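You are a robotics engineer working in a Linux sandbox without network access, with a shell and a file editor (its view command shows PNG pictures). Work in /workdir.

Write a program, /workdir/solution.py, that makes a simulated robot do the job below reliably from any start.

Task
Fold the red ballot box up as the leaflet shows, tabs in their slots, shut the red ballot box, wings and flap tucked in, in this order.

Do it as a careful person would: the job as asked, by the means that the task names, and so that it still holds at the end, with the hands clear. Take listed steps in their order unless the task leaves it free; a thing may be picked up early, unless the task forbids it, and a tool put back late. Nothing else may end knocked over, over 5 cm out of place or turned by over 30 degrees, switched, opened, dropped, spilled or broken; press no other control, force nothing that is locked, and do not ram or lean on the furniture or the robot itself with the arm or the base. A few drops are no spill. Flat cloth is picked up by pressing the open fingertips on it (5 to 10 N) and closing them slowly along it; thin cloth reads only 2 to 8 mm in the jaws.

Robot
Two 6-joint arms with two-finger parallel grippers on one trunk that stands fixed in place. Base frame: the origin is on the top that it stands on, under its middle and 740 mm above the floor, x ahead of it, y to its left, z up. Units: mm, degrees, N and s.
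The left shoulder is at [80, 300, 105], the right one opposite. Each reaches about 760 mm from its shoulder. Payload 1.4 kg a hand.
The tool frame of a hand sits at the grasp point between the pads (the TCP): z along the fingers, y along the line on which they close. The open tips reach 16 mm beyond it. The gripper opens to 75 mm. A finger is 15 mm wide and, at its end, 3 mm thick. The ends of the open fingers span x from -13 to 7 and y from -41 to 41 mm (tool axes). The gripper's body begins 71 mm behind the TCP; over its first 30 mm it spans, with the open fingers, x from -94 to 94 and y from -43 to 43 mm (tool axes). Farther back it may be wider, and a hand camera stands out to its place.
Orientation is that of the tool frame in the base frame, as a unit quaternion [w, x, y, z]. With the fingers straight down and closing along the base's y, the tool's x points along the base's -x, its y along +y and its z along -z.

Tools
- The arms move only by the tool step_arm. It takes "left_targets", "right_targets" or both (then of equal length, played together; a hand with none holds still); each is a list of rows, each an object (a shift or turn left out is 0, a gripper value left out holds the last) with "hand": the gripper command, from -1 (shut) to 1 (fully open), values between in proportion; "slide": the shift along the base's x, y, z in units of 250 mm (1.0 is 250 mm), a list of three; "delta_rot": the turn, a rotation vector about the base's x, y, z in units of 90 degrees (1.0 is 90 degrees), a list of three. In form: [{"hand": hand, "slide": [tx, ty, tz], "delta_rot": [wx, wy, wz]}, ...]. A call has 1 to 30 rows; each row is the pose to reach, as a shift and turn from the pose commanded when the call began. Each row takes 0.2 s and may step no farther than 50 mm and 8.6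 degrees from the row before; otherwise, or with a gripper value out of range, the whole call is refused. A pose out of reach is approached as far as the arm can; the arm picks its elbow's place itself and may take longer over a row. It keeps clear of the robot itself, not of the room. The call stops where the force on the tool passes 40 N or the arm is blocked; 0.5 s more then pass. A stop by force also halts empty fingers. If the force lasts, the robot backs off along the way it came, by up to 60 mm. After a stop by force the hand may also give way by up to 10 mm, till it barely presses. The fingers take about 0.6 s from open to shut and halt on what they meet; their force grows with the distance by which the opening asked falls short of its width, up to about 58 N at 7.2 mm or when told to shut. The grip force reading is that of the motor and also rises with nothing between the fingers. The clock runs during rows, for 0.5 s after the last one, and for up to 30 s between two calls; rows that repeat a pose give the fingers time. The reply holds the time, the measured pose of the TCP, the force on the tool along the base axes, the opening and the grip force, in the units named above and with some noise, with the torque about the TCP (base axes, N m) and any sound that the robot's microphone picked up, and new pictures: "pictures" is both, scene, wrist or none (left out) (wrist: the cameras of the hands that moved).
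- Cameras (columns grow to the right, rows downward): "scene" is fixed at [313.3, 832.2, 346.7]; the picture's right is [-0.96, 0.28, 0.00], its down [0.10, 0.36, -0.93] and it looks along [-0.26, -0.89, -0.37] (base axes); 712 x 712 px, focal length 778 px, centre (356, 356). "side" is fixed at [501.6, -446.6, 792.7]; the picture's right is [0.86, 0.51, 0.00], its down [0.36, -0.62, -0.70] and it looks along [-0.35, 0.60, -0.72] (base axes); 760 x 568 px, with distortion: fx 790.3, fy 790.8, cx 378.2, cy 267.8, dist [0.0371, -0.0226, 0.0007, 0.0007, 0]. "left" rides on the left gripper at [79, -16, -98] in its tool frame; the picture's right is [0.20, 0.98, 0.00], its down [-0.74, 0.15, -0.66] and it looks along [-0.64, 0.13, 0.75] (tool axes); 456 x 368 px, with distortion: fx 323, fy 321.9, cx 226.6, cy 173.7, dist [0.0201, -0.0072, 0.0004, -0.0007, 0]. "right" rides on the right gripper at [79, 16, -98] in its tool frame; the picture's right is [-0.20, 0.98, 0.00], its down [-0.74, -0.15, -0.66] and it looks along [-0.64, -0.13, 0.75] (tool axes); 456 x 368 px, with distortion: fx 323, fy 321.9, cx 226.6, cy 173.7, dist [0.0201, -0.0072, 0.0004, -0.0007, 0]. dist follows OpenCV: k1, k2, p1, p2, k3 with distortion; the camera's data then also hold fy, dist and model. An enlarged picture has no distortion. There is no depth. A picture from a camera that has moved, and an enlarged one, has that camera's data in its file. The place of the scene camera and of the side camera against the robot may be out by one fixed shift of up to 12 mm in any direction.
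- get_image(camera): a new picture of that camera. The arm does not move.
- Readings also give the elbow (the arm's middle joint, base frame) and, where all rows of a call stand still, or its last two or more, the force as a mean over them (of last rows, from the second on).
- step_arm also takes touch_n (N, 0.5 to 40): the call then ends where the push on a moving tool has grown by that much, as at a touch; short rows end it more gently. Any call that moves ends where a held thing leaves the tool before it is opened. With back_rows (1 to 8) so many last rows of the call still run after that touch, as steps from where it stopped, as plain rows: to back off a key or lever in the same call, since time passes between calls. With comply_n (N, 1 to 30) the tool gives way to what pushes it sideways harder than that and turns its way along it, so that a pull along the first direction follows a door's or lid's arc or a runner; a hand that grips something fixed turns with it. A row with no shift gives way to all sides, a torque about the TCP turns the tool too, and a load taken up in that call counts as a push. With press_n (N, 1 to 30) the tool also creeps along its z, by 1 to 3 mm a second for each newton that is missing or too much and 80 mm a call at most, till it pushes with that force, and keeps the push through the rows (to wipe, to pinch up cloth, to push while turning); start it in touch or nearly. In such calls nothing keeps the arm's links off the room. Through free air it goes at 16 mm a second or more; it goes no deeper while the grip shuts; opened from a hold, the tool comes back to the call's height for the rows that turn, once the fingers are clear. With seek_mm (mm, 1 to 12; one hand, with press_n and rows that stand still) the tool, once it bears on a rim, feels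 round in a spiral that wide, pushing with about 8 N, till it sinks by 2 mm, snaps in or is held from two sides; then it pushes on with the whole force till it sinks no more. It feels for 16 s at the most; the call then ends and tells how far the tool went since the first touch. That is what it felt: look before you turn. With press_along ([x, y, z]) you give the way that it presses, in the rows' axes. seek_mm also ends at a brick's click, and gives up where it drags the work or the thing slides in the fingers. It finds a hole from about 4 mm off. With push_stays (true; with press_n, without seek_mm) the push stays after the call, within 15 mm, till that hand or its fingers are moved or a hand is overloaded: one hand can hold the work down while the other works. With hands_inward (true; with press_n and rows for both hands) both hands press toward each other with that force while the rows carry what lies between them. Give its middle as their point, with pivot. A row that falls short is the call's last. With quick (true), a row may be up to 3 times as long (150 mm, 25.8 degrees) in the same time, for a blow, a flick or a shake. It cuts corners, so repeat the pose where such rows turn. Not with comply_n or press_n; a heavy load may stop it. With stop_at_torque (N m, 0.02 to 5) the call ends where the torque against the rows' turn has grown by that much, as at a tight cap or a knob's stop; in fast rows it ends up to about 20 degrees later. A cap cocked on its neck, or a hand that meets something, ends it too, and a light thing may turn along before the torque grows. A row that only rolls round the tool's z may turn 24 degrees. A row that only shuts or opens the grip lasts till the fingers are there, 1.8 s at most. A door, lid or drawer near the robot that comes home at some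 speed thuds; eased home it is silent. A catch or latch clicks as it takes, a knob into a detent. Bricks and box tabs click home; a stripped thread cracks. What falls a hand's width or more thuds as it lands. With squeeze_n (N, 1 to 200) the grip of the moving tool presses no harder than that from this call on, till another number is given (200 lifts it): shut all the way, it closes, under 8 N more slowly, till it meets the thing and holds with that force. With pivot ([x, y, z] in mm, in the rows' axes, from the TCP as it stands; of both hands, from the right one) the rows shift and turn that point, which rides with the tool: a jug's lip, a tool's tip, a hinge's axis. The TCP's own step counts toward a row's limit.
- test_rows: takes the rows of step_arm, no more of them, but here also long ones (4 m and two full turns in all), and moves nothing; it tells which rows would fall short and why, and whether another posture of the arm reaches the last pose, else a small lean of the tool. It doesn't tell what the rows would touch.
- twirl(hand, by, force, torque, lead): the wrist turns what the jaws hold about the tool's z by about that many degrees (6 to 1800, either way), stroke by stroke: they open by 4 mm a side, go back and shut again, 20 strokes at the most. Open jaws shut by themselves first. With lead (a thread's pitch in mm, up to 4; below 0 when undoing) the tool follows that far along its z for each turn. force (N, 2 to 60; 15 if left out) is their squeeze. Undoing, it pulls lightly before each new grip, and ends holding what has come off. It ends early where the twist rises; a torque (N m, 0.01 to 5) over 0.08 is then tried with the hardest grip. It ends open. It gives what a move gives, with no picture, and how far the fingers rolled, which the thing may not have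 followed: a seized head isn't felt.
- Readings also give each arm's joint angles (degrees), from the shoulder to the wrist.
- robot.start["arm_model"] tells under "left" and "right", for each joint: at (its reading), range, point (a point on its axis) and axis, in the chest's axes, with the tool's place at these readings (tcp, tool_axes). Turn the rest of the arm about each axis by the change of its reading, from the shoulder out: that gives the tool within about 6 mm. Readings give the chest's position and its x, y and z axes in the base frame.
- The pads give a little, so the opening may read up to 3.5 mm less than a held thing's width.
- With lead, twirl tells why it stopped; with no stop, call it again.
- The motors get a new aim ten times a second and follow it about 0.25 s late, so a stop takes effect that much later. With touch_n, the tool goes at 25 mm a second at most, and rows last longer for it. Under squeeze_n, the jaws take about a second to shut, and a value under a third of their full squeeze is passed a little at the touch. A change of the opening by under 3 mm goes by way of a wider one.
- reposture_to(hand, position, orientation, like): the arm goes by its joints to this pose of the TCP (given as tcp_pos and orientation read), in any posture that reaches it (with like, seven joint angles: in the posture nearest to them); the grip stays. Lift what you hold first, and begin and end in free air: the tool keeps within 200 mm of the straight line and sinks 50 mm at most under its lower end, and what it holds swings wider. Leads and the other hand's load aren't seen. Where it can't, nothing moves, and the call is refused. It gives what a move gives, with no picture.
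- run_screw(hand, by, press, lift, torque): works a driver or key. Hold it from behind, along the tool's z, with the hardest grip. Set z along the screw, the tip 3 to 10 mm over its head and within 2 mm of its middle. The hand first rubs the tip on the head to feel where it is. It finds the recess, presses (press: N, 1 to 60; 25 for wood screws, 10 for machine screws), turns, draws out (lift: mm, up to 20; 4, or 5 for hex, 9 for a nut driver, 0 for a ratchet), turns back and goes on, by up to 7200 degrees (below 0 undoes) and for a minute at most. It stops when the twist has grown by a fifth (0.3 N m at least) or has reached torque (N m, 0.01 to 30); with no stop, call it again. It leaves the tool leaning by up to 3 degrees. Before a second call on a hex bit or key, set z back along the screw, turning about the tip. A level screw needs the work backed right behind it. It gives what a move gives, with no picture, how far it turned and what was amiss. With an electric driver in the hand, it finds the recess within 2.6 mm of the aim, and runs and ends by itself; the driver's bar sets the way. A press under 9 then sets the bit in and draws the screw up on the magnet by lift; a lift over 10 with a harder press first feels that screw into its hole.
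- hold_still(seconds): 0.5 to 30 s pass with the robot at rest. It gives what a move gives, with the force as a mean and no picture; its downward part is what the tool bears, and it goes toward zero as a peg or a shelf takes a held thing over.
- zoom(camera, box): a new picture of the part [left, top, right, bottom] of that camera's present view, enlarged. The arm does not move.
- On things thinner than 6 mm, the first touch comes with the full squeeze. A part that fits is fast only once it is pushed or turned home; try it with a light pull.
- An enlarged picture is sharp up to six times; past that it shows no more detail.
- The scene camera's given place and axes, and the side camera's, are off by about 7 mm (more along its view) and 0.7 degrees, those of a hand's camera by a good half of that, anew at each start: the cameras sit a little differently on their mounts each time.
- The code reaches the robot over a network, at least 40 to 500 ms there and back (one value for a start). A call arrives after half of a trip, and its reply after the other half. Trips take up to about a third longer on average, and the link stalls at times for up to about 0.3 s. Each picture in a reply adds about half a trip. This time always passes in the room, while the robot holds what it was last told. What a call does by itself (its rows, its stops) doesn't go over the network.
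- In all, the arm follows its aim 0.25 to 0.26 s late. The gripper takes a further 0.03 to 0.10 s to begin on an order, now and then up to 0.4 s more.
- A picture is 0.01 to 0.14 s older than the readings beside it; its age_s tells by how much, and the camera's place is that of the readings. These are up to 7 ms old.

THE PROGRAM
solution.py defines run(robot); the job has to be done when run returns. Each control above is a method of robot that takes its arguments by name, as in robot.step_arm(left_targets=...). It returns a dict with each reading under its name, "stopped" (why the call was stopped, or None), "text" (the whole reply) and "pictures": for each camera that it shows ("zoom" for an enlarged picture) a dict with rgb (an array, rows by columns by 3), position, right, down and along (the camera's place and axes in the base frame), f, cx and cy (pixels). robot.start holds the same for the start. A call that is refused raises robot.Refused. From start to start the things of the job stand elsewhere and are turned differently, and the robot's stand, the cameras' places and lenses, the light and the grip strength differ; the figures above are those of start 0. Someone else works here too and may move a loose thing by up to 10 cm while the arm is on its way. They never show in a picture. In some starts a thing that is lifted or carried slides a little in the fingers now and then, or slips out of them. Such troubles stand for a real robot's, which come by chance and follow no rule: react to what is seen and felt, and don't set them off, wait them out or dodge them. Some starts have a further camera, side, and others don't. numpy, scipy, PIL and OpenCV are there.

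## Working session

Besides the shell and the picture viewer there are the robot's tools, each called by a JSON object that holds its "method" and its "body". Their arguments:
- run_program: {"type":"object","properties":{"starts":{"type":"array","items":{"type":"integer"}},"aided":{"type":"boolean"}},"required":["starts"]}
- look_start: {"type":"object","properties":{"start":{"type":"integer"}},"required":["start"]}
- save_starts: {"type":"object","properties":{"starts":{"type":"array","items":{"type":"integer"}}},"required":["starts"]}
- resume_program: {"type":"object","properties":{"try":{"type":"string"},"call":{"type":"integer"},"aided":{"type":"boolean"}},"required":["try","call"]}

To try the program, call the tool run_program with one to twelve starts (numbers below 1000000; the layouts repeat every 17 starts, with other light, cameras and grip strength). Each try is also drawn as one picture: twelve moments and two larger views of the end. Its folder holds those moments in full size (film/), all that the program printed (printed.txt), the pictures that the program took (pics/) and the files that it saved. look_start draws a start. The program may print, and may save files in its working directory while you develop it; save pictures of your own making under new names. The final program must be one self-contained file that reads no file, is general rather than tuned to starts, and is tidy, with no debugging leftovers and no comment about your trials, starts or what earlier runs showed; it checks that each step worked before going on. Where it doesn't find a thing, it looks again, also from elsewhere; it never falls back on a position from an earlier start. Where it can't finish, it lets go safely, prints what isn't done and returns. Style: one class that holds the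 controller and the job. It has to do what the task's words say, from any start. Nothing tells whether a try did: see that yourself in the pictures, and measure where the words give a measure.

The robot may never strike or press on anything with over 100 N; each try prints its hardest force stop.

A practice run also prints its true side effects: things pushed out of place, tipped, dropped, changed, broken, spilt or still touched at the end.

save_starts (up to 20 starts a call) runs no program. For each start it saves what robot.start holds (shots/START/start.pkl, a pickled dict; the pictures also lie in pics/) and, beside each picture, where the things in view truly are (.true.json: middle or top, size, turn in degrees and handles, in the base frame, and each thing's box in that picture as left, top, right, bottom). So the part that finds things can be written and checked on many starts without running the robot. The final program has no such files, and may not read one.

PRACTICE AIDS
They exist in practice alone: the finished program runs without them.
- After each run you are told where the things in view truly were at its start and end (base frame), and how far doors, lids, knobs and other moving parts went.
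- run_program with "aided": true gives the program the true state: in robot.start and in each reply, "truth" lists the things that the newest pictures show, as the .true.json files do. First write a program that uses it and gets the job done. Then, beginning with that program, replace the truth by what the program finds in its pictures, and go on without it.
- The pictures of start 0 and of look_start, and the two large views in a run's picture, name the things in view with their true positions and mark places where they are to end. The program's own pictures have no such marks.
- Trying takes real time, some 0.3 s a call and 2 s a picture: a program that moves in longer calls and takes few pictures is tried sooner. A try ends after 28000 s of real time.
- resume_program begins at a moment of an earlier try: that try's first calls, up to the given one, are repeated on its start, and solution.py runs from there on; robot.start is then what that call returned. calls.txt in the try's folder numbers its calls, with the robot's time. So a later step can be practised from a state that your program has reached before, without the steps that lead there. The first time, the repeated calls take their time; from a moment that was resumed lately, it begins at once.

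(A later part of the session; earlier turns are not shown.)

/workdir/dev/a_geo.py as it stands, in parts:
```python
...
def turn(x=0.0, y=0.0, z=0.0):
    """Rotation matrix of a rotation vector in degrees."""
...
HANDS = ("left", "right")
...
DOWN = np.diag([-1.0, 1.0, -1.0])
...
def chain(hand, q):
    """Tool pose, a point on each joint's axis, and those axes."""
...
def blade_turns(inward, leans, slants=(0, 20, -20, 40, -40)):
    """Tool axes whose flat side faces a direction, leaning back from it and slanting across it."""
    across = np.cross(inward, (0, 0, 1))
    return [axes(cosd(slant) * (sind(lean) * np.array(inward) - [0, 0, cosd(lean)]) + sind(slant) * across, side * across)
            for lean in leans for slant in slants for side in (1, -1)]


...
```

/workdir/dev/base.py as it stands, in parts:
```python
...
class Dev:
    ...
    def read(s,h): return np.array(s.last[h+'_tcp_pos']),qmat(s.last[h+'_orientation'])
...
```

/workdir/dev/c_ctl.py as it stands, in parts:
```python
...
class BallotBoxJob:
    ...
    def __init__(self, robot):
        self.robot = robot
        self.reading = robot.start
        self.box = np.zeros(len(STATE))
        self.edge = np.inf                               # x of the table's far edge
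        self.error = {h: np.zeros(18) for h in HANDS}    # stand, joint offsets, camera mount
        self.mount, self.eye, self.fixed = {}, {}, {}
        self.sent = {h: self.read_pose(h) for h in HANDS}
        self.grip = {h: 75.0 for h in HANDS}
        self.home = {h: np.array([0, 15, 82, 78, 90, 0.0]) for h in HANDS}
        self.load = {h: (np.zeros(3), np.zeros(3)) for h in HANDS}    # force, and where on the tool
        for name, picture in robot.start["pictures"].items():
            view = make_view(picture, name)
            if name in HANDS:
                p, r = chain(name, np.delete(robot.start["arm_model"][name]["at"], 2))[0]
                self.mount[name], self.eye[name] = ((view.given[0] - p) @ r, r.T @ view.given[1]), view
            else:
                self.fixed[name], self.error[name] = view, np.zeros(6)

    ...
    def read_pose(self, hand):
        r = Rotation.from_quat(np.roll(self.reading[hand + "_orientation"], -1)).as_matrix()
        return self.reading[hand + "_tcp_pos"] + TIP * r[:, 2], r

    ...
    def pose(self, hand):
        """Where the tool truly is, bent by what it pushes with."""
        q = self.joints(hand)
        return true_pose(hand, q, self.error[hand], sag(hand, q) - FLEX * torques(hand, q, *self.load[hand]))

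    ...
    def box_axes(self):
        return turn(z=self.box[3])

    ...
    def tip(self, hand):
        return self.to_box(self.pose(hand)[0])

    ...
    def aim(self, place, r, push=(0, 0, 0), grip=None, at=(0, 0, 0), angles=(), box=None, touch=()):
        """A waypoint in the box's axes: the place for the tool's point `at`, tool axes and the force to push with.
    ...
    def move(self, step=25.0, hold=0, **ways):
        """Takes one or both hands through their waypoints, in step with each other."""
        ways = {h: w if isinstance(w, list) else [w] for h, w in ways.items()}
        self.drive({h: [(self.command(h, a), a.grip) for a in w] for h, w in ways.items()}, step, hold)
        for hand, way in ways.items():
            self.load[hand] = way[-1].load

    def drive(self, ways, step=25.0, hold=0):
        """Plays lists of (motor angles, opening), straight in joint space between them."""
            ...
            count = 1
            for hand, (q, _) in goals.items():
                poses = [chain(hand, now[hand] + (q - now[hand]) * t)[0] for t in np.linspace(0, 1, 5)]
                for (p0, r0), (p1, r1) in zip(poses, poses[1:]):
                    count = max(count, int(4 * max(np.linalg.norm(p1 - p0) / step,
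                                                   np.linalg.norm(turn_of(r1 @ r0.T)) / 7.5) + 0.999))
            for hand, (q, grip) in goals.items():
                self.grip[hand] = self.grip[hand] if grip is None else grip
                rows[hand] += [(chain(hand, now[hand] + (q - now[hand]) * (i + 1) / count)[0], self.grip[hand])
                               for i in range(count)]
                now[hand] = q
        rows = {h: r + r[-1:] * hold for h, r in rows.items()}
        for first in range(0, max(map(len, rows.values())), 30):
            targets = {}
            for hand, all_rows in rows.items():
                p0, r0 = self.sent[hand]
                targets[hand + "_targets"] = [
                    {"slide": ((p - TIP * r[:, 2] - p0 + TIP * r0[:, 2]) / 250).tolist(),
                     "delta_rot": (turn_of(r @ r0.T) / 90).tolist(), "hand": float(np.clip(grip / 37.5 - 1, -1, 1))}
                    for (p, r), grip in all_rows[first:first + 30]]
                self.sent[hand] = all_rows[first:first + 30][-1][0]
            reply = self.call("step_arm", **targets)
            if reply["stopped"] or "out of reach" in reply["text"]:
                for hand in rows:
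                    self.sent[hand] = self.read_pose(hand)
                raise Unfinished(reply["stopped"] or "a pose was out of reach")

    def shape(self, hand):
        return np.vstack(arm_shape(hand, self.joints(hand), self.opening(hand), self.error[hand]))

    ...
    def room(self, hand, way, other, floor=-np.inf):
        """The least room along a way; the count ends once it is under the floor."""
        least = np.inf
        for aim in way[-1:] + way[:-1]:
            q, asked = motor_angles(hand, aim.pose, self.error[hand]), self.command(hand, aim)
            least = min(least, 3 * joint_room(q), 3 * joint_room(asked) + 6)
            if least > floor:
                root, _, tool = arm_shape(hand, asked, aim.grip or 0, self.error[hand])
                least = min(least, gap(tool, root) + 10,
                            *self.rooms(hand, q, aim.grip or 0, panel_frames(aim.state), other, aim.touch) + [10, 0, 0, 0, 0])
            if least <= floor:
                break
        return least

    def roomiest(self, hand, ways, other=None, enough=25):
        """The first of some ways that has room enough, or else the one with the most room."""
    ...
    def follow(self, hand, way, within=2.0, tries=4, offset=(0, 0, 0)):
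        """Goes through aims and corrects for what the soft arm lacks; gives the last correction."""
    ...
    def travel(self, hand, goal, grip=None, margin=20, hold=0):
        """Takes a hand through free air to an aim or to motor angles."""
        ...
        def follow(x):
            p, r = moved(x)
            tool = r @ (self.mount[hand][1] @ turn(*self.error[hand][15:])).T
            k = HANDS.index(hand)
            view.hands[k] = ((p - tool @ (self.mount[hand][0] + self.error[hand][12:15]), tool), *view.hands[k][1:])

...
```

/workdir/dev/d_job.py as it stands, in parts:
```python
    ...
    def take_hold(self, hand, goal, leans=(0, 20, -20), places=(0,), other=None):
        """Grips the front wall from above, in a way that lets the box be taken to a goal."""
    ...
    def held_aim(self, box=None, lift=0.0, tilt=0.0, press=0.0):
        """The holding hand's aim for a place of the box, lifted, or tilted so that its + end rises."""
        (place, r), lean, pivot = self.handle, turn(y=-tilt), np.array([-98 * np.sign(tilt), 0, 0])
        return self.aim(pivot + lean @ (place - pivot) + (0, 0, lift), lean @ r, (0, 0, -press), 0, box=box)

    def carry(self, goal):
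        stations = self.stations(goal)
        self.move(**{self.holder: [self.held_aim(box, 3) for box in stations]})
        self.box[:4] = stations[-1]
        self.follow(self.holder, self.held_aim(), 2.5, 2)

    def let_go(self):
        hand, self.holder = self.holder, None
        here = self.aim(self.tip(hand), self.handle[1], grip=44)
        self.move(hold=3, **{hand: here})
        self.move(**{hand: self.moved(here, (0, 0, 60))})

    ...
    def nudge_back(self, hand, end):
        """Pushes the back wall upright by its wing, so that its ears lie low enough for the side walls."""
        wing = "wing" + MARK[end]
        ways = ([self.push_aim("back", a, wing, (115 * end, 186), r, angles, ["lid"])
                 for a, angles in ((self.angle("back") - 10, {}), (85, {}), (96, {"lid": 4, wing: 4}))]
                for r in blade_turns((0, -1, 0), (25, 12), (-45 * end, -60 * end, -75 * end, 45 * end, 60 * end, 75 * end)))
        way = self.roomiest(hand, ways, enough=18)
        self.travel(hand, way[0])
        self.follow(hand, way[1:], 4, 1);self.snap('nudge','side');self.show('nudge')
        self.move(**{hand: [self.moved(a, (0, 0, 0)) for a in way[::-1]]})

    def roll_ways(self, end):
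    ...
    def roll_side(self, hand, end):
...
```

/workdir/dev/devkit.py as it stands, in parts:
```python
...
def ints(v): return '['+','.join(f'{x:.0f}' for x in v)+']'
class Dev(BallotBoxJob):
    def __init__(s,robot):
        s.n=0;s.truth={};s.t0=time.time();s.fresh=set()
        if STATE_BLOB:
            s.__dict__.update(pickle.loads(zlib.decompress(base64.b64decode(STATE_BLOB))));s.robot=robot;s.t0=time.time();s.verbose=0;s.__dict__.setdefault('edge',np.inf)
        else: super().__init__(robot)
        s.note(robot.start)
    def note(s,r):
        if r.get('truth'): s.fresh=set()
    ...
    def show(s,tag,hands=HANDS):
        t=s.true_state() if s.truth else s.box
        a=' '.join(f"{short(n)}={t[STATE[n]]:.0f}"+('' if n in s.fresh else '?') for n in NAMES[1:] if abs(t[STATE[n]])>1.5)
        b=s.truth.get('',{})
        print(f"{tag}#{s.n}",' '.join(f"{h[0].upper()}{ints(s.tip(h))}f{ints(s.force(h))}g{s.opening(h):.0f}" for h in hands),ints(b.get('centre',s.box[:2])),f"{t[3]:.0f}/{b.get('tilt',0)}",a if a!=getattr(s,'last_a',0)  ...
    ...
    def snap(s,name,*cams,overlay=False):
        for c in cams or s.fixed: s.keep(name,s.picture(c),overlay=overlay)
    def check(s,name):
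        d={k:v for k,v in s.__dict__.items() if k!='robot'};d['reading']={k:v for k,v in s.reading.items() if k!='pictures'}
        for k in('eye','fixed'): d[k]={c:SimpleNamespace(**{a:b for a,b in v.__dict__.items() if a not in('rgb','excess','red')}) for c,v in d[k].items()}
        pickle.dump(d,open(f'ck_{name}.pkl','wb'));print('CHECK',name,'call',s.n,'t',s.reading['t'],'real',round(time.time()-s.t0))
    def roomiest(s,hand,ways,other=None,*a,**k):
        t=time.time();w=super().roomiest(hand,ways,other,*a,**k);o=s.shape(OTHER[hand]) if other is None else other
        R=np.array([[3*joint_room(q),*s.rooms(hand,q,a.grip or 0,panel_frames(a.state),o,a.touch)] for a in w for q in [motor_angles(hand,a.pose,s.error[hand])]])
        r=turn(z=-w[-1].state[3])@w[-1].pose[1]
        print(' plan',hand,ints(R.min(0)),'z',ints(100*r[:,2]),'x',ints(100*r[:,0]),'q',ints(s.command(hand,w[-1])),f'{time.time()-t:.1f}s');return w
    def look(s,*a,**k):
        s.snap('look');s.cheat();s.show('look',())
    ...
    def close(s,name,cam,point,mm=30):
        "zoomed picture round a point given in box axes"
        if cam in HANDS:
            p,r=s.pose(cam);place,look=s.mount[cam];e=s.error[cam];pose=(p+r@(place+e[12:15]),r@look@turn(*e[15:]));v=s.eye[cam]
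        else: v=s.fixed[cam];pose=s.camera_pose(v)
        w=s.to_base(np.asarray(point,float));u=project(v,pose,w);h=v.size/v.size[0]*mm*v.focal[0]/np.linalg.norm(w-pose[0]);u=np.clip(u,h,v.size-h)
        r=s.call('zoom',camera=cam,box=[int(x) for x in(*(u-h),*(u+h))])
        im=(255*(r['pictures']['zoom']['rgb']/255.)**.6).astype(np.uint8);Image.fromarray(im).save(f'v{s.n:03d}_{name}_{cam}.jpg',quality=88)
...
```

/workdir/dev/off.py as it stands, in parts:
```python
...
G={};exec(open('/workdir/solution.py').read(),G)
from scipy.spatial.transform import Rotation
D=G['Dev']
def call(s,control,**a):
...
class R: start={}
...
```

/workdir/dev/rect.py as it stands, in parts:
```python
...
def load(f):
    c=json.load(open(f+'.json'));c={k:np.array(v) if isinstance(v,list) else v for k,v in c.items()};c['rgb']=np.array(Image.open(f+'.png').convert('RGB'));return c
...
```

{"method": "resume_program", "body": {"try": "032_start11", "call": 217, "aided": true}}

```text
start 11: the program crashed; ended at 408 s after 6 calls; force stops 0; side effects: none; picture: runs/033_start11/film.png
truly, at the start (base frame, mm): red ballot box middle [186.0, 17.0, 2.0], turned 80.0 degrees; red ballot box right inner wall middle [223.0, 212.0, 2.0], turned to 0.0 degrees (shut 90.0, open 0.0); red ballot box right front ear middle [293.0, 119.0, 2.0], turned to -0.0 degrees (shut 90.0, open 0.0); red ballot box right wall top middle [216.0, 179.0, 2.0], turned to 0.0 degrees (shut 90.0, open 0.0); red ballot box left front ear middle [250.0, -117.0, 2.0], turned to -0.0 degrees (shut 90.0, open 0.0); red ballot box right outer wall middle [210.0, 144.0, 2.0], turned to -0.0 degrees (shut 90.0, open 0.0); red ballot box left inner wall middle [150.0, -179.0, 2.0],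 turned to 0.0 degrees (shut 90.0, open 0.0); red ballot box left wall top middle [157.0, -146.0, 2.0], turned to 0.0 degrees (shut 90.0, open 0.0); red ballot box left outer wall middle [163.0, -111.0, 2.0], turned to -0.0 degrees (shut 90.0, open 0.0); red ballot box right back ear middle [123.0, 150.0, 2.0], turned to -0.0 degrees (shut 90.0, open 0.0); red ballot box front wall middle [273.0, 1.0, 2.0], turned to 0.0 degrees (shut 90.0, open 0.0); red ballot box left back ear middle [80.0, -86.0, 2.0], turned to 0.0 degrees (shut 90.0, open 0.0); red ballot box right lid wing middle [34.0, 157.0, 2.0], turned to 0.0 degrees (shut 90.0, open 0.0); red ballot box back wall middle [100.0, 32.0, 2.0], turned to -0.0 degrees (shut 90.0, open 0.0)
truly, at the end (base frame, mm): red ballot box middle [215.0, -68.0, 2.0], turned -99.0 degrees; red ballot box left lid wing middle [304.0, 29.0, 119.0], turned to 1.4 degrees (shut 90.0, open 0.0); red ballot box front wall middle [155.0, -58.0, 32.0], turned to 82.3 degrees (shut 90.0, open 0.0); red ballot box right front ear middle [134.0, -176.0, 31.0], turned to -1.7 degrees (shut 90.0, open 0.0); red ballot box right outer wall middle [193.0, -196.0, 2.0], turned to 0.6 degrees (shut 90.0, open 0.0); red ballot box left back ear middle [264.0, 19.0, 34.0], turned to 92.2 degrees (shut 90.0, open 0.0); red ballot box lid middle [287.0, -80.0, 119.0], turned to -5.8 degrees (shut 90.0, open 0.0); red ballot box back wall middle [273.0, -78.0, 33.0], turned to 84.6 degrees (shut 90.0, open 0.0); red ballot box right lid wing middle [269.0, -189.0, 118.0], turned to -1.1 degrees (shut 90.0, open 0.0); red ballot box left inner wall middle [243.0, 101.0, 71.0], turned to 1.4 degrees (shut 90.0, open 0.0); red ballot box right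 back ear middle [257.0, -196.0, 31.0], turned to -9.5 degrees (shut 90.0, open 0.0); red ballot box right wall top middle [187.0, -231.0, 2.0], turned to 1.2 degrees (shut 90.0, open 0.0); red ballot box left wall top middle [239.0, 79.0, 45.0], turned to 7.3 degrees (shut 90.0, open 0.0); red ballot box tuck flap middle [302.0, -83.0, 199.0], turned to 0.6 degrees (shut 90.0, open 0.0); red ballot box left outer wall middle [235.0, 53.0, 22.0], turned to 40.4 degrees (shut 90.0, open 0.0); red ballot box left front ear middle [195.0, 36.0, 35.0], turned to 79.2 degrees (shut 90.0, open 0.0)
truly, parts that move: red ballot box right inner wall turns from 90 (shut) to 0 (open) degrees: 0 at the start, 0 to 0.4 on the way, 0.4 at the end; red ballot box right front ear turns from 90 (shut) to 0 (open) degrees: -0 at the start, -1.7 to -0 on the way, -1.7 at the end; red ballot box right wall top turns from 90 (shut) to 0 (open) degrees: 0 at the start, 0 to 1.2 on the way, 1.2 at the end; red ballot box left front ear turns from 90 (shut) to 0 (open) degrees: -0 at the start, -0 to 87.9 on the way, 79.2 at the end; red ballot box right outer wall turns from 90 (shut) to 0 (open) degrees: -0 at the start, -0 to 0.7 on the way, 0.6 at the end; red ballot box left inner wall turns from 90 (shut) to 0 (open) degrees: 0 at the start, 0 to 1.4 on the way, 1.4 at the end; red ballot box left wall top turns from 90 (shut) to 0 (open) degrees: 0 at the start, 0 to 7.4 on the way, 7.3 at the end; red ballot box left outer wall turns from 90 (shut) to 0 (open) degrees: -0 at the start, -0 to 41.4 on the way, 40.4 at the end
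look#221  [215,-68,2] -100/0 F=82 B=85 L=-6 fe+=-2 be+=-10 fe-=79 be-=92 o-=40 t-=7
 plan right [60,1,93,173,49,19] z [-62,0,-79] x [79,-0,-62] q [63,-32,152,21,81,-6] 0.0s
TEXT 223 ["right hand out of reach, approached as far as the arm can: row 1 (row 1: the arm would meet the robot's body; short by 19.0 mm and 0.0 degrees)"]
Traceback (most recent call last):
  File "solution.py", line 1332, in run
    s.take_hold('right',g,(-38,),(45,));s.carry(g);s.move(right=s.held_aim(press=4));s.look()
    ~~~~~~~~~~~^^^^^^^^^^^^^^^^^^^^^^^^
  File "solution.py", line 1104, in take_hold
    offset = self.follow(hand, over, 2.5, 2)
  File "solution.py", line 750, in follow
    self.move(hold=1, **{hand: self.moved(aim, offset, 1)})
    ~~~~~~~~~^^^^^^^^^^^^^^^^^^^^^^^^^^^^^^^^^^^^^^^^^^^^^^
  File "solution.py", line 659, in move
    self.drive({h: [(self.command(h, a), a.grip) for a in w] for h, w in ways.items()}, step, hold)
    ~~~~~~~~~~^^^^^^^^^^^^^^^^^^^^^^^^^^^^^^^^^^^^^^^^^^^^^^^^^^^^^^^^^^^^^^^^^^^^^^^^^^^^^^^^^^^^^
  File "solution.py", line 1264, in drive
    return super().drive(ways,*a,**k)
           ~~~~~~~~~~~~~^^^^^^^^^^^^^
  File "solution.py", line 694, in drive
    raise Unfinished(reply["stopped"] or "a pose was out of reach")
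<run_path>.Unfinished: a pose was out of reach
```

```bash
cd /workdir; sed -i 's/least = min(least, gap(tool, root) + 10,/least = min(least, gap(tool, root) + 3,/; s/other, aim.touch) + \[10, 0, 0, 0, 0\])/other, aim.touch))/' dev/c_ctl.py; cat > dev/exp.py <<'E'
def run(robot):
    s=Dev(robot);s.home={h:np.array([0,15,82,78,90,0.]) for h in HANDS}
    g=(238,-25,-108);s.carry(g)
    s.let_go();s.look()
    s.take_hold('right',g,(-38,),(45,));s.carry(g);s.move(right=s.held_aim(press=4));s.look()
    s.nudge_back('left',-1);s.look();s.check('nudge')
    s.roll_side('left',-1);s.check('roll')
E
sed -i "s/    g=(238,-25,-108);s.carry(g)/    s.travel('left',s.home['left']);g=(238,-25,-108);s.carry(g)/" dev/exp.py
./mk 032_start11 nudge; python3 dev/off.py
```

```text
/workdir/runs/032_start11/ck_nudge.pkl call 217
 plan right [78,44,90,256,50,19] z [-62,0,-79] x [79,-0,-62] q [63,-25,149,17,81,-6] 0.0s
 plan left [5,167,281,145,104,18] z [87,-10,-49] x [50,18,85] q [11,26,100,83,33,78] 0.1s
 plan left [92,71,100,56,46,19] z [-0,28,-96] x [0,-96,-28] q [51,4,120,42,95,34] 0.2s
```

{"method": "resume_program", "body": {"try": "032_start11", "call": 217, "aided": true}}

```text
start 11: the program crashed; ended at 426 s after 17 calls; force stops 0; side effects: ballot box front is still touched; picture: runs/034_start11/film.png
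truly, at the start (base frame, mm): red ballot box middle [186.0, 17.0, 2.0], turned 80.0 degrees; red ballot box right inner wall middle [223.0, 212.0, 2.0], turned to 0.0 degrees (shut 90.0, open 0.0); red ballot box right front ear middle [293.0, 119.0, 2.0], turned to -0.0 degrees (shut 90.0, open 0.0); red ballot box right wall top middle [216.0, 179.0, 2.0], turned to 0.0 degrees (shut 90.0, open 0.0); red ballot box left front ear middle [250.0, -117.0, 2.0], turned to -0.0 degrees (shut 90.0, open 0.0); red ballot box right outer wall middle [210.0, 144.0, 2.0], turned to -0.0 degrees (shut 90.0, open 0.0); red ballot box left inner wall middle [150.0, -179.0, 2.0], turned to 0.0 degrees (shut 90.0, open 0.0); red ballot box left wall top middle [157.0, -146.0, 2.0], turned to 0.0 degrees (shut 90.0, open 0.0); red ballot box left outer wall middle [163.0, -111.0, 2.0], turned to -0.0 degrees (shut 90.0, open 0.0); red ballot box right back ear middle [123.0, 150.0, 2.0], turned to -0.0 degrees (shut 90.0, open 0.0); red ballot box front wall middle [273.0, 1.0, 2.0], turned to 0.0 degrees (shut 90.0, open 0.0); red ballot box left back ear middle [80.0, -86.0, 2.0], turned to 0.0 degrees (shut 90.0, open 0.0); red ballot box right lid wing middle [34.0, 157.0, 2.0], turned to 0.0 degrees (shut 90.0, open 0.0); red ballot box back wall middle [100.0, 32.0, 2.0], turned to -0.0 degrees (shut 90.0, open 0.0)
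truly, at the end (base frame, mm): red ballot box middle [236.0, -29.0, 2.0], turned -108.0 degrees; red ballot box front wall middle [183.0, -11.0, 33.0], turned to 89.8 degrees (shut 90.0, open 0.0); red ballot box right front ear middle [144.0, -125.0, 32.0], turned to -1.7 degrees (shut 90.0, open 0.0); red ballot box right outer wall middle [196.0, -152.0, 2.0], turned to 0.4 degrees (shut 90.0, open 0.0); red ballot box right wall top middle [185.0, -185.0, 3.0], turned to 1.1 degrees (shut 90.0, open 0.0); red ballot box back wall middle [295.0, -48.0, 33.0], turned to 80.7 degrees (shut 90.0, open 0.0); red ballot box right back ear middle [261.0, -163.0, 31.0], turned to -9.5 degrees (shut 90.0, open 0.0); red ballot box left front ear middle [237.0, 74.0, 32.0], turned to 84.8 degrees (shut 90.0, open 0.0); red ballot box right inner wall middle [174.0, -218.0, 4.0], turned to 0.4 degrees (shut 90.0, open 0.0); red ballot box right lid wing middle [280.0, -159.0, 118.0], turned to -1.1 degrees (shut 90.0, open 0.0); red ballot box lid middle [314.0, -54.0, 118.0], turned to -6.4 degrees (shut 90.0, open 0.0); red ballot box left back ear middle [301.0, 49.0, 35.0], turned to 92.1 degrees (shut 90.0, open 0.0); red ballot box left outer wall middle [275.0, 89.0, 20.0], turned to 36.3 degrees (shut 90.0, open 0.0); red ballot box left inner wall middle [291.0, 139.0, 65.0], turned to 1.2 degrees (shut 90.0, open 0.0); red ballot box left wall top middle [284.0, 115.0, 41.0], turned to 7.2 degrees (shut 90.0, open 0.0); red ballot box left lid wing middle [348.0, 51.0, 117.0], turned to 1.3 degrees (shut 90.0, open 0.0)
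truly, parts that move: red ballot box right inner wall turns from 90 (shut) to 0 (open) degrees: 0 at the start, 0 to 0.4 on the way, 0.4 at the end; red ballot box right front ear turns from 90 (shut) to 0 (open) degrees: -0 at the start, -1.7 to -0 on the way, -1.7 at the end; red ballot box right wall top turns from 90 (shut) to 0 (open) degrees: 0 at the start, 0 to 1.2 on the way, 1.1 at the end; red ballot box left front ear turns from 90 (shut) to 0 (open) degrees: -0 at the start, -0 to 85 on the way, 84.8 at the end; red ballot box right outer wall turns from 90 (shut) to 0 (open) degrees: -0 at the start, -0 to 0.6 on the way, 0.4 at the end; red ballot box left inner wall turns from 90 (shut) to 0 (open) degrees: 0 at the start, 0 to 1.4 on the way, 1.2 at the end; red ballot box left wall top turns from 90 (shut) to 0 (open) degrees: 0 at the start, 0 to 7.3 on the way, 7.2 at the end; red ballot box left outer wall turns from 90 (shut) to 0 (open) degrees: -0 at the start, -0 to 40.4 on the way, 36.3 at the end
look#225  [236,-31,2] -108/0 F=82 B=82 L=-6 fe+=-2 be+=-10 fe-=79 be-=92 o-=39 t-=7?
 plan right [77,42,90,256,50,19] z [-62,0,-79] x [79,0,-62] q [63,-25,149,17,81,-6] 0.0s
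look#234  [236,-29,2] -108/0 F=90 B=81 L=-6 fe+=-2 be+=-10 fe-=85 be-=92 o-=36 t-=7
Traceback (most recent call last):
  File "solution.py", line 1334, in run
    s.nudge_back('left',-1);s.look();s.check('nudge')
    ~~~~~~~~~~~~^^^^^^^^^^^
  File "solution.py", line 1204, in nudge_back
    way = self.roomiest(hand, ways, enough=18)
  File "solution.py", line 1295, in roomiest
    t=time.time();w=super().roomiest(hand,ways,other,*a,**k);o=s.shape(OTHER[hand]) if other is None else other
                    ~~~~~~~~~~~~~~~~^^^^^^^^^^^^^^^^^^^^^^^^
  File "solution.py", line 743, in roomiest
    raise Unfinished(f"the {hand} hand has no room to work")
<run_path>.Unfinished: the left hand has no room to work
```

```bash
cd /workdir
python3 - <<'E'
p='dev/d_job.py';s=open(p).read()
s=s.replace('''for r in blade_turns((0, -1, 0), (25, 12), (-45 * end, -60 * end, -75 * end, 45 * end, 60 * end, 75 * end)))''',
'''for back, slant, roll in product((20, 8, -4), (50, 65, 35), range(0, 360, 45))
                for r in [turn(x=-back) @ turn(y=end * slant) @ turn(z=roll) @ DOWN])''').replace("(115 * end, 186), r, angles","(122 * end, 186), r, angles")
open(p,'w').write(s)
p='dev/devkit.py';s=open(p).read()
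s=s.replace("print(' plan',hand,ints(R.min(0)),'z'","if s.verbose or OFFLINE or R.min()<10: print(' plan',hand,ints(R.min(0)),'z'").replace("f'{time.time()-t:.1f}s');return w","f'{time.time()-t:.1f}s')\n        return w").replace("class Dev(","OFFLINE=False\nclass Dev(")
open(p,'w').write(s)
p='dev/off.py';s=open(p).read()
s=s.replace("D=G['Dev']","D=G['Dev'];G['OFFLINE']=True")
open(p,'w').write(s)
E
./mk 032_start11 nudge; python3 dev/off.py
```

```text
/workdir/runs/032_start11/ck_nudge.pkl call 217
 plan right [78,44,90,256,50,19] z [-62,0,-79] x [79,-0,-62] q [63,-25,149,17,81,-6] 0.0s
 plan left [51,197,238,149,131,37] z [77,4,-64] x [-64,5,-76] q [21,7,100,70,40,-83] 0.2s
 plan left [92,71,100,56,46,19] z [-0,28,-96] x [0,-96,-28] q [51,4,120,42,95,34] 0.1s
```

{"method": "resume_program", "body": {"try": "032_start11", "call": 217, "aided": true}}

```text
start 11: the program ran to its end; ended at 466 s after 44 calls; force stops 0; side effects: ballot box front is still touched; picture: runs/035_start11/film.png
truly, at the start (base frame, mm): red ballot box middle [186.0, 17.0, 2.0], turned 80.0 degrees; red ballot box right inner wall middle [223.0, 212.0, 2.0], turned to 0.0 degrees (shut 90.0, open 0.0); red ballot box right front ear middle [293.0, 119.0, 2.0], turned to -0.0 degrees (shut 90.0, open 0.0); red ballot box right wall top middle [216.0, 179.0, 2.0], turned to 0.0 degrees (shut 90.0, open 0.0); red ballot box left front ear middle [250.0, -117.0, 2.0], turned to -0.0 degrees (shut 90.0, open 0.0); red ballot box right outer wall middle [210.0, 144.0, 2.0], turned to -0.0 degrees (shut 90.0, open 0.0); red ballot box left inner wall middle [150.0, -179.0, 2.0], turned to 0.0 degrees (shut 90.0, open 0.0); red ballot box left wall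 top middle [157.0, -146.0, 2.0], turned to 0.0 degrees (shut 90.0, open 0.0); red ballot box left outer wall middle [163.0, -111.0, 2.0], turned to -0.0 degrees (shut 90.0, open 0.0); red ballot box right back ear middle [123.0, 150.0, 2.0], turned to -0.0 degrees (shut 90.0, open 0.0); red ballot box front wall middle [273.0, 1.0, 2.0], turned to 0.0 degrees (shut 90.0, open 0.0); red ballot box left back ear middle [80.0, -86.0, 2.0], turned to 0.0 degrees (shut 90.0, open 0.0); red ballot box right lid wing middle [34.0, 157.0, 2.0], turned to 0.0 degrees (shut 90.0, open 0.0); red ballot box back wall middle [100.0, 32.0, 2.0], turned to -0.0 degrees (shut 90.0, open 0.0)
truly, at the end (base frame, mm): red ballot box middle [236.0, -29.0, 2.0], turned -108.0 degrees; red ballot box left inner wall middle [269.0, 70.0, 65.0], turned to 60.5 degrees (shut 90.0, open 0.0); red ballot box front wall middle [182.0, -12.0, 33.0], turned to 90.0 degrees (shut 90.0, open 0.0); red ballot box left wall top middle [279.0, 100.0, 55.0], turned to 54.7 degrees (shut 90.0, open 0.0); red ballot box right front ear middle [144.0, -125.0, 32.0], turned to -1.7 degrees (shut 90.0, open 0.0); red ballot box left front ear middle [236.0, 72.0, 32.0], turned to 86.7 degrees (shut 90.0, open 0.0); red ballot box left outer wall middle [273.0, 82.0, 27.0], turned to 51.5 degrees (shut 90.0, open 0.0); red ballot box left back ear middle [299.0, 51.0, 34.0], turned to 86.7 degrees (shut 90.0, open 0.0); red ballot box left lid wing middle [336.0, 53.0, 120.0], turned to 1.3 degrees (shut 90.0, open 0.0); red ballot box right outer wall middle [195.0, -153.0, 2.0], turned to 0.5 degrees (shut 90.0, open 0.0); red ballot box back wall middle [292.0, -48.0, 33.0], turned to 84.8 degrees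 (shut 90.0, open 0.0); red ballot box right wall top middle [184.0, -186.0, 2.0], turned to 1.1 degrees (shut 90.0, open 0.0); red ballot box lid middle [302.0, -52.0, 120.0], turned to -3.1 degrees (shut 90.0, open 0.0); red ballot box right back ear middle [258.0, -163.0, 31.0], turned to -9.5 degrees (shut 90.0, open 0.0); red ballot box right inner wall middle [173.0, -218.0, 3.0], turned to 0.3 degrees (shut 90.0, open 0.0); red ballot box right lid wing middle [268.0, -157.0, 119.0], turned to -1.0 degrees (shut 90.0, open 0.0)
truly, parts that move: red ballot box right inner wall turns from 90 (shut) to 0 (open) degrees: 0 at the start, 0 to 0.4 on the way, 0.3 at the end; red ballot box right front ear turns from 90 (shut) to 0 (open) degrees: -0 at the start, -1.7 to -0 on the way, -1.7 at the end; red ballot box right wall top turns from 90 (shut) to 0 (open) degrees: 0 at the start, 0 to 1.2 on the way, 1.1 at the end; red ballot box left front ear turns from 90 (shut) to 0 (open) degrees: -0 at the start, -0 to 90.1 on the way, 86.7 at the end; red ballot box right outer wall turns from 90 (shut) to 0 (open) degrees: -0 at the start, -0 to 0.6 on the way, 0.5 at the end; red ballot box left inner wall turns from 90 (shut) to 0 (open) degrees: 0 at the start, 0 to 111.2 on the way, 60.5 at the end; red ballot box left wall top turns from 90 (shut) to 0 (open) degrees: 0 at the start, 0 to 98 on the way, 54.7 at the end; red ballot box left outer wall turns from 90 (shut) to 0 (open) degrees: -0 at the start, -0 to 90.4 on the way, 51.5 at the end
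look#226  [237,-30,2] -109/0 F=82 B=82 L=-6 fe+=-2 be+=-10 fe-=79 be-=92 o-=39 t-=7?
look#235  [235,-30,2] -109/0 F=90 B=81 L=-6 fe+=-2 be+=-10 fe-=85 be-=92 o-=37 t-=7
nudge#239 L[-124,40,131]f[-2,3,1]g0 R[42,-54,26]f[1,-1,3]g2 [236,-30,4] -108/3 F=92 B=92 L=3 fe+=-2 be+=-10 fe-=88 be-=92 o-=37 t-=7 w-=8
look#242  [236,-30,2] -108/0 F=90 B=85 L=-3 fe+=-2 be+=-10 fe-=85 be-=92 o-=37 t-=7
CHECK nudge call 242 t 436.6 real 73
 lack[6,3,0]off[-4,5,3]#248 L[-94,-12,81]f[-2,-2,1]g70 [236,-30,2] -108/0 F=90 B=85 L=-3 fe+=-2 be+=-10 fe-=90 be-=92 o-=90 t-=45 i-=14
 lack[5,2,1]off[1,7,3]#249 L[-86,-11,63]f[-1,-0,2]g70 [236,-30,2] -108/0 F=90 B=85 L=-3 fe+=-2 be+=-10 fe-=90 be-=92 o-=90 t-=74 i-=12
 lack[-0,-2,-2]off[5,9,4]#250 L[-74,-9,51]f[-3,-1,3]g55 [236,-30,2] -108/0 F=90 B=85 L=-3 fe+=-2 be+=-10 fe-=90 be-=92 o-=90 t-=93 i-=9
 lack[1,-6,-6]off[5,7,2]#251 L[-79,-7,41]f[-2,-1,3]g44 [236,-30,2] -108/0 F=90 B=85 L=-3 fe+=-2 be+=-10 fe-=90 be-=92 o-=90 t-=96 i-=27
 lack[-2,-7,-4]off[5,3,-3]#252 L[-82,-6,30]f[-3,-0,2]g37 [236,-30,2] -108/0 F=90 B=86 L=-3 fe+=-2 be+=-10 fe-=90 be-=90 o-=90 t-=98 i-=44
 lack[-0,-8,-8]off[4,-3,-6]#253 L[-89,-6,29]f[-4,1,7]g22 [236,-30,2] -109/0 F=90 B=86 L=-3 fe+=-2 be+=-10 fe-=90 be-=90 o-=90 t-=98 i-=61
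 lack[-3,-8,-10]off[4,-9,-12]#254 L[-92,-6,29]f[-8,-0,12]g17 [236,-31,2] -109/0 F=90 B=85 L=-3 fe+=-2 be+=-10 fe-=90 be-=90 o-=90 t-=79 i-=89
pinch#257 L[-96,-6,29]f[-6,-1,16]g9 R[43,-55,25]f[3,-1,7]g2 [236,-31,2] -109/0 F=90 B=85 L=-3 fe+=-2 be+=-10 fe-=90 be-=90 o-=90 t-=69 i-=111
look#261  [236,-29,2] -108/0 F=90 B=85 L=-3 fe+=-2 be+=-10 fe-=87 be-=87 o-=52 t-=55 i-=60
CHECK roll call 261 t 465.0 real 132
```

```bash
cd /workdir; ./v 2 760 'v25[67]_.*' '035*'; python3 - <<'E'
import json,glob
f=sorted(glob.glob('shots/11/pics/*side*.true.json')+glob.glob('shots/11/pics/*scene*.true.json'))[0]
d=json.load(open(f));d=d if isinstance(d,list) else d.get('things',d)
for x in d:
    if 'left' in x['name'] and any(k in x['name'] for k in('inner','top','outer','back ear')) or x['name']=='red ballot box': print({k:v for k,v in x.items() if k!='box'})
E
ls pics | head -40
```

```text
/workdir/runs/035_start11 2
{'name': 'red ballot box', 'centre': [186.0, 17.0, 2.0], 'size': [196.0, 113.0, 3.0], 'yaw': 80.0, 'tilt': 0, 'foot_top_z': [0.0, 3.0]}
{'name': 'red ballot box left inner wall', 'centre': [150.0, -179.0, 2.0], 'handles': [[146.0, -202.0, 2.0]], 'moves': 'turns', 'axis': [-0.98, 0.18, 0.0], 'pivot': [156.0, -149.0, 2.0], 'now': 0.0, 'shut_open': [90.0, 0.0]}
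{'name': 'red ballot box left wall top', 'centre': [157.0, -146.0, 2.0], 'moves': 'turns', 'axis': [-0.98, 0.18, 0.0], 'pivot': [157.0, -142.0, 2.0], 'now': 0.0, 'shut_open': [90.0, 0.0]}
{'name': 'red ballot box left outer wall', 'centre': [163.0, -111.0, 2.0], 'moves': 'turns', 'axis': [-0.98, 0.18, 0.0], 'pivot': [169.0, -80.0, 2.0], 'now': -0.0, 'shut_open': [90.0, 0.0]}
{'name': 'red ballot box left back ear', 'centre': [80.0, -86.0, 2.0], 'handles': [[80.0, -106.0, 2.0]], 'moves': 'turns', 'axis': [-0.98, 0.18, 0.0], 'pivot': [82.0, -61.0, 2.0], 'now': 0.0, 'shut_open': [90.0, 0.0]}
m.png
scenes0.png
scenes1.png
sides.png
```

View /workdir/pics/m.png

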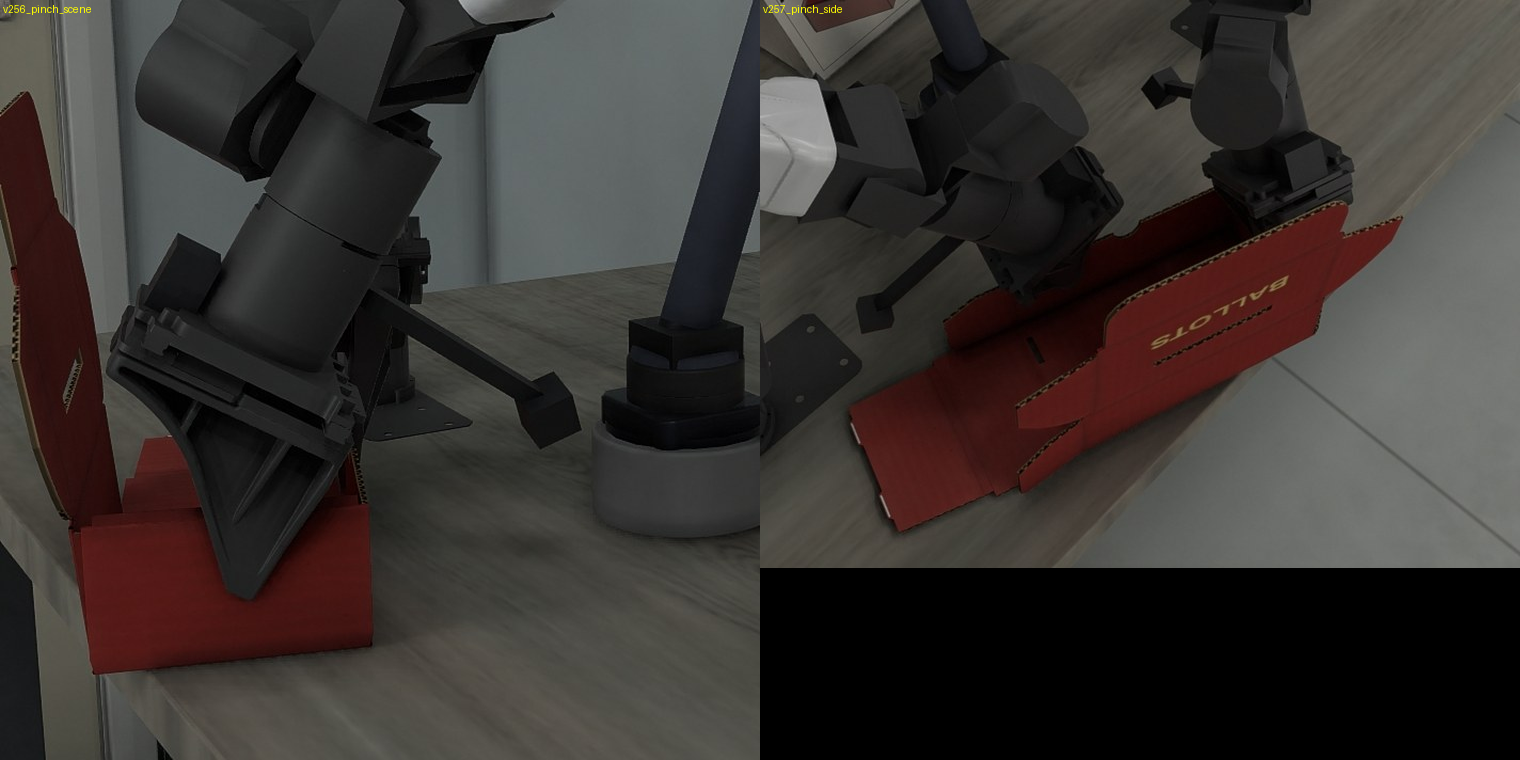

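```bash
cd /workdir; cat > dev/exp.py <<'E'
def run(robot):
    s=Dev(robot);s.home={h:np.array([0,15,82,78,90,0.]) for h in HANDS}
    hand,end='left',-1
    way = s.roomiest(hand, s.roll_ways(end), enough=18)
    s.travel(hand, way[0])
    offset = s.follow(hand, way[1:5], 9, 0)
    offset = s.follow(hand, way[5:-1], 2, 0, offset)
    s.check('straddle')
    r0=s.box_axes().T@way[-1].pose[1];sg=-end*np.sign(r0[0,1])
    y=s.tip(hand)[1]
    def go(lean,g,z,fz,tag):
        r=turn(y=-end*lean)@r0
        s.move(10,hold=4,**{hand:s.aim((89.6*end,y,z),r,(0,0,-fz),g,(0,sg*(g+2)/2,0))})
        s.snap(tag,'side');s.show(tag,[hand]);rr=s.box_axes().T@s.pose(hand)[1]
        print('  lean',round(np.degrees(np.arcsin(rr[2,1]))),'grip',s.reading['left_grip_force'],s.reading['left_moment'],s.truth['top-']['now'],s.truth['inner-']['now'])
    go(0,11,26,8,'a');s.close('a','left',(-90,-30,10),50)
    go(0,8,24,12,'b');s.close('b','left',(-90,-30,10),50)
    go(8,10,24,12,'c')
    go(16,14,23,12,'d');s.close('d','left',(-90,-30,10),50)
    go(24,18,22,12,'e');s.close('e','left',(-90,-30,10),50)
    go(16,30,26,0,'f');s.close('f','left',(-90,-30,10),50)
E
./mk 035_start11 nudge
```

```text
/workdir/runs/035_start11/ck_nudge.pkl call 242
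```

{"method": "resume_program", "body": {"try": "035_start11", "call": 242, "aided": true}}

```text
start 11: the program crashed; ended at 456 s after 11 calls; force stops 0; side effects: ballot box front is still touched; ballot box left side is still touched; ballot box left inner is still touched; picture: runs/036_start11/film.png
truly, at the start (base frame, mm): red ballot box middle [186.0, 17.0, 2.0], turned 80.0 degrees; red ballot box right inner wall middle [223.0, 212.0, 2.0], turned to 0.0 degrees (shut 90.0, open 0.0); red ballot box right front ear middle [293.0, 119.0, 2.0], turned to -0.0 degrees (shut 90.0, open 0.0); red ballot box right wall top middle [216.0, 179.0, 2.0], turned to 0.0 degrees (shut 90.0, open 0.0); red ballot box left front ear middle [250.0, -117.0, 2.0], turned to -0.0 degrees (shut 90.0, open 0.0); red ballot box right outer wall middle [210.0, 144.0, 2.0], turned to -0.0 degrees (shut 90.0, open 0.0); red ballot box left inner wall middle [150.0, -179.0, 2.0], turned to 0.0 degrees (shut 90.0, open 0.0); red ballot box left wall top middle [157.0, -146.0, 2.0], turned to 0.0 degrees (shut 90.0, open 0.0); red ballot box left outer wall middle [163.0, -111.0, 2.0], turned to -0.0 degrees (shut 90.0, open 0.0); red ballot box right back ear middle [123.0, 150.0, 2.0], turned to -0.0 degrees (shut 90.0, open 0.0); red ballot box front wall middle [273.0, 1.0, 2.0], turned to 0.0 degrees (shut 90.0, open 0.0); red ballot box left back ear middle [80.0, -86.0, 2.0], turned to 0.0 degrees (shut 90.0, open 0.0); red ballot box right lid wing middle [34.0, 157.0, 2.0], turned to 0.0 degrees (shut 90.0, open 0.0); red ballot box back wall middle [100.0, 32.0, 2.0], turned to -0.0 degrees (shut 90.0, open 0.0)
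truly, at the end (base frame, mm): red ballot box middle [236.0, -29.0, 2.0], turned -108.0 degrees; red ballot box left inner wall middle [262.0, 48.0, 36.0], turned to 65.2 degrees (shut 90.0, open 0.0); red ballot box left outer wall middle [267.0, 64.0, 35.0], turned to 90.1 degrees (shut 90.0, open 0.0); red ballot box left front ear middle [236.0, 71.0, 33.0], turned to 89.7 degrees (shut 90.0, open 0.0); red ballot box left wall top middle [266.0, 61.0, 66.0], turned to 95.4 degrees (shut 90.0, open 0.0); red ballot box left back ear middle [298.0, 50.0, 35.0], turned to 89.7 degrees (shut 90.0, open 0.0); red ballot box front wall middle [182.0, -11.0, 34.0], turned to 90.1 degrees (shut 90.0, open 0.0); red ballot box right front ear middle [144.0, -125.0, 32.0], turned to -1.7 degrees (shut 90.0, open 0.0); red ballot box right outer wall middle [195.0, -152.0, 2.0], turned to 0.5 degrees (shut 90.0, open 0.0); red ballot box left lid wing middle [335.0, 54.0, 121.0], turned to 1.3 degrees (shut 90.0, open 0.0); red ballot box back wall middle [292.0, -48.0, 34.0], turned to 85.5 degrees (shut 90.0, open 0.0); red ballot box right wall top middle [184.0, -185.0, 2.0], turned to 1.1 degrees (shut 90.0, open 0.0); red ballot box right back ear middle [258.0, -162.0, 32.0], turned to -9.5 degrees (shut 90.0, open 0.0); red ballot box lid middle [301.0, -51.0, 121.0], turned to -3.1 degrees (shut 90.0, open 0.0); red ballot box right inner wall middle [173.0, -218.0, 3.0], turned to 0.4 degrees (shut 90.0, open 0.0); red ballot box right lid wing middle [266.0, -156.0, 120.0], turned to -1.0 degrees (shut 90.0, open 0.0)
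truly, parts that move: red ballot box right inner wall turns from 90 (shut) to 0 (open) degrees: 0 at the start, 0 to 0.4 on the way, 0.4 at the end; red ballot box right front ear turns from 90 (shut) to 0 (open) degrees: -0 at the start, -1.7 to -0 on the way, -1.7 at the end; red ballot box right wall top turns from 90 (shut) to 0 (open) degrees: 0 at the start, 0 to 1.2 on the way, 1.1 at the end; red ballot box left front ear turns from 90 (shut) to 0 (open) degrees: -0 at the start, -0 to 90.1 on the way, 89.7 at the end; red ballot box right outer wall turns from 90 (shut) to 0 (open) degrees: -0 at the start, -0 to 0.6 on the way, 0.5 at the end; red ballot box left inner wall turns from 90 (shut) to 0 (open) degrees: 0 at the start, 0 to 65.2 on the way, 65.2 at the end; red ballot box left wall top turns from 90 (shut) to 0 (open) degrees: 0 at the start, 0 to 98.3 on the way, 95.4 at the end; red ballot box left outer wall turns from 90 (shut) to 0 (open) degrees: -0 at the start, -0 to 90.4 on the way, 90.1 at the end
TEXT 253 ['stopped in row 2 (left hand): the held thing left the tool; the commanded pose is now the measured one']
Traceback (most recent call last):
  File "solution.py", line 1338, in run
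    offset = s.follow(hand, way[5:-1], 2, 0, offset)
  File "solution.py", line 750, in follow
    self.move(hold=1, **{hand: self.moved(aim, offset, 1)})
    ~~~~~~~~~^^^^^^^^^^^^^^^^^^^^^^^^^^^^^^^^^^^^^^^^^^^^^^
  File "solution.py", line 659, in move
    self.drive({h: [(self.command(h, a), a.grip) for a in w] for h, w in ways.items()}, step, hold)
    ~~~~~~~~~~^^^^^^^^^^^^^^^^^^^^^^^^^^^^^^^^^^^^^^^^^^^^^^^^^^^^^^^^^^^^^^^^^^^^^^^^^^^^^^^^^^^^^
  File "solution.py", line 1266, in drive
    return super().drive(ways,*a,**k)
           ~~~~~~~~~~~~~^^^^^^^^^^^^^
  File "solution.py", line 694, in drive
    raise Unfinished(reply["stopped"] or "a pose was out of reach")
<run_path>.Unfinished: stopped in row 2 (left hand): the held thing left the tool; the commanded pose is now the measured one
```

```bash
cd /workdir; python3 - <<'E'
p='dev/c_ctl.py';s=open(p).read()
s=s.replace('''                rows[hand] += [(chain(hand, now[hand] + (q - now[hand]) * (i + 1) / count)[0], self.grip[hand])
                               for i in range(count)]''','''                rows[hand] += [(now[hand] + (q - now[hand]) * (i + 1) / count, self.grip[hand]) for i in range(count)]''')
s=s.replace('''                p0, r0 = self.sent[hand]
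                targets''','''                (p0, r0), part = self.sent[hand], [(chain(hand, q)[0], grip) for q, grip in all_rows[first:first + 30]]
                targets''')
s=s.replace('''                    for (p, r), grip in all_rows[first:first + 30]]
                self.sent[hand] = all_rows[first:first + 30][-1][0]''','''                    for (p, r), grip in part]
                self.sent[hand] = part[-1][0]''')
s=s.replace('''                    self.sent[hand] = self.read_pose(hand)
                raise''','''                    self.sent[hand] = self.read_pose(hand)
                slid = re.search(r"row (\\d+) \\((\\w+) hand\\): the held thing left", reply["text"])
                if slid and slid[2] != self.holder:
                    return self.drive({h: r[first + int(slid[1]) - 1:] for h, r in rows.items()}, step)
                raise''')
s=s.replace("        self.mount, self.eye, self.fixed = {}, {}, {}\n","        self.mount, self.eye, self.fixed = {}, {}, {}\n        self.holder = self.handle = None                 # the hand that grips the front wall, and its pose there\n")
open(p,'w').write(s)
p='dev/a_geo.py';s=open(p).read()
open(p,'w').write("import re\n"+s)
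E
./mk 035_start11 nudge
```

```text
/workdir/runs/035_start11/ck_nudge.pkl call 242
```

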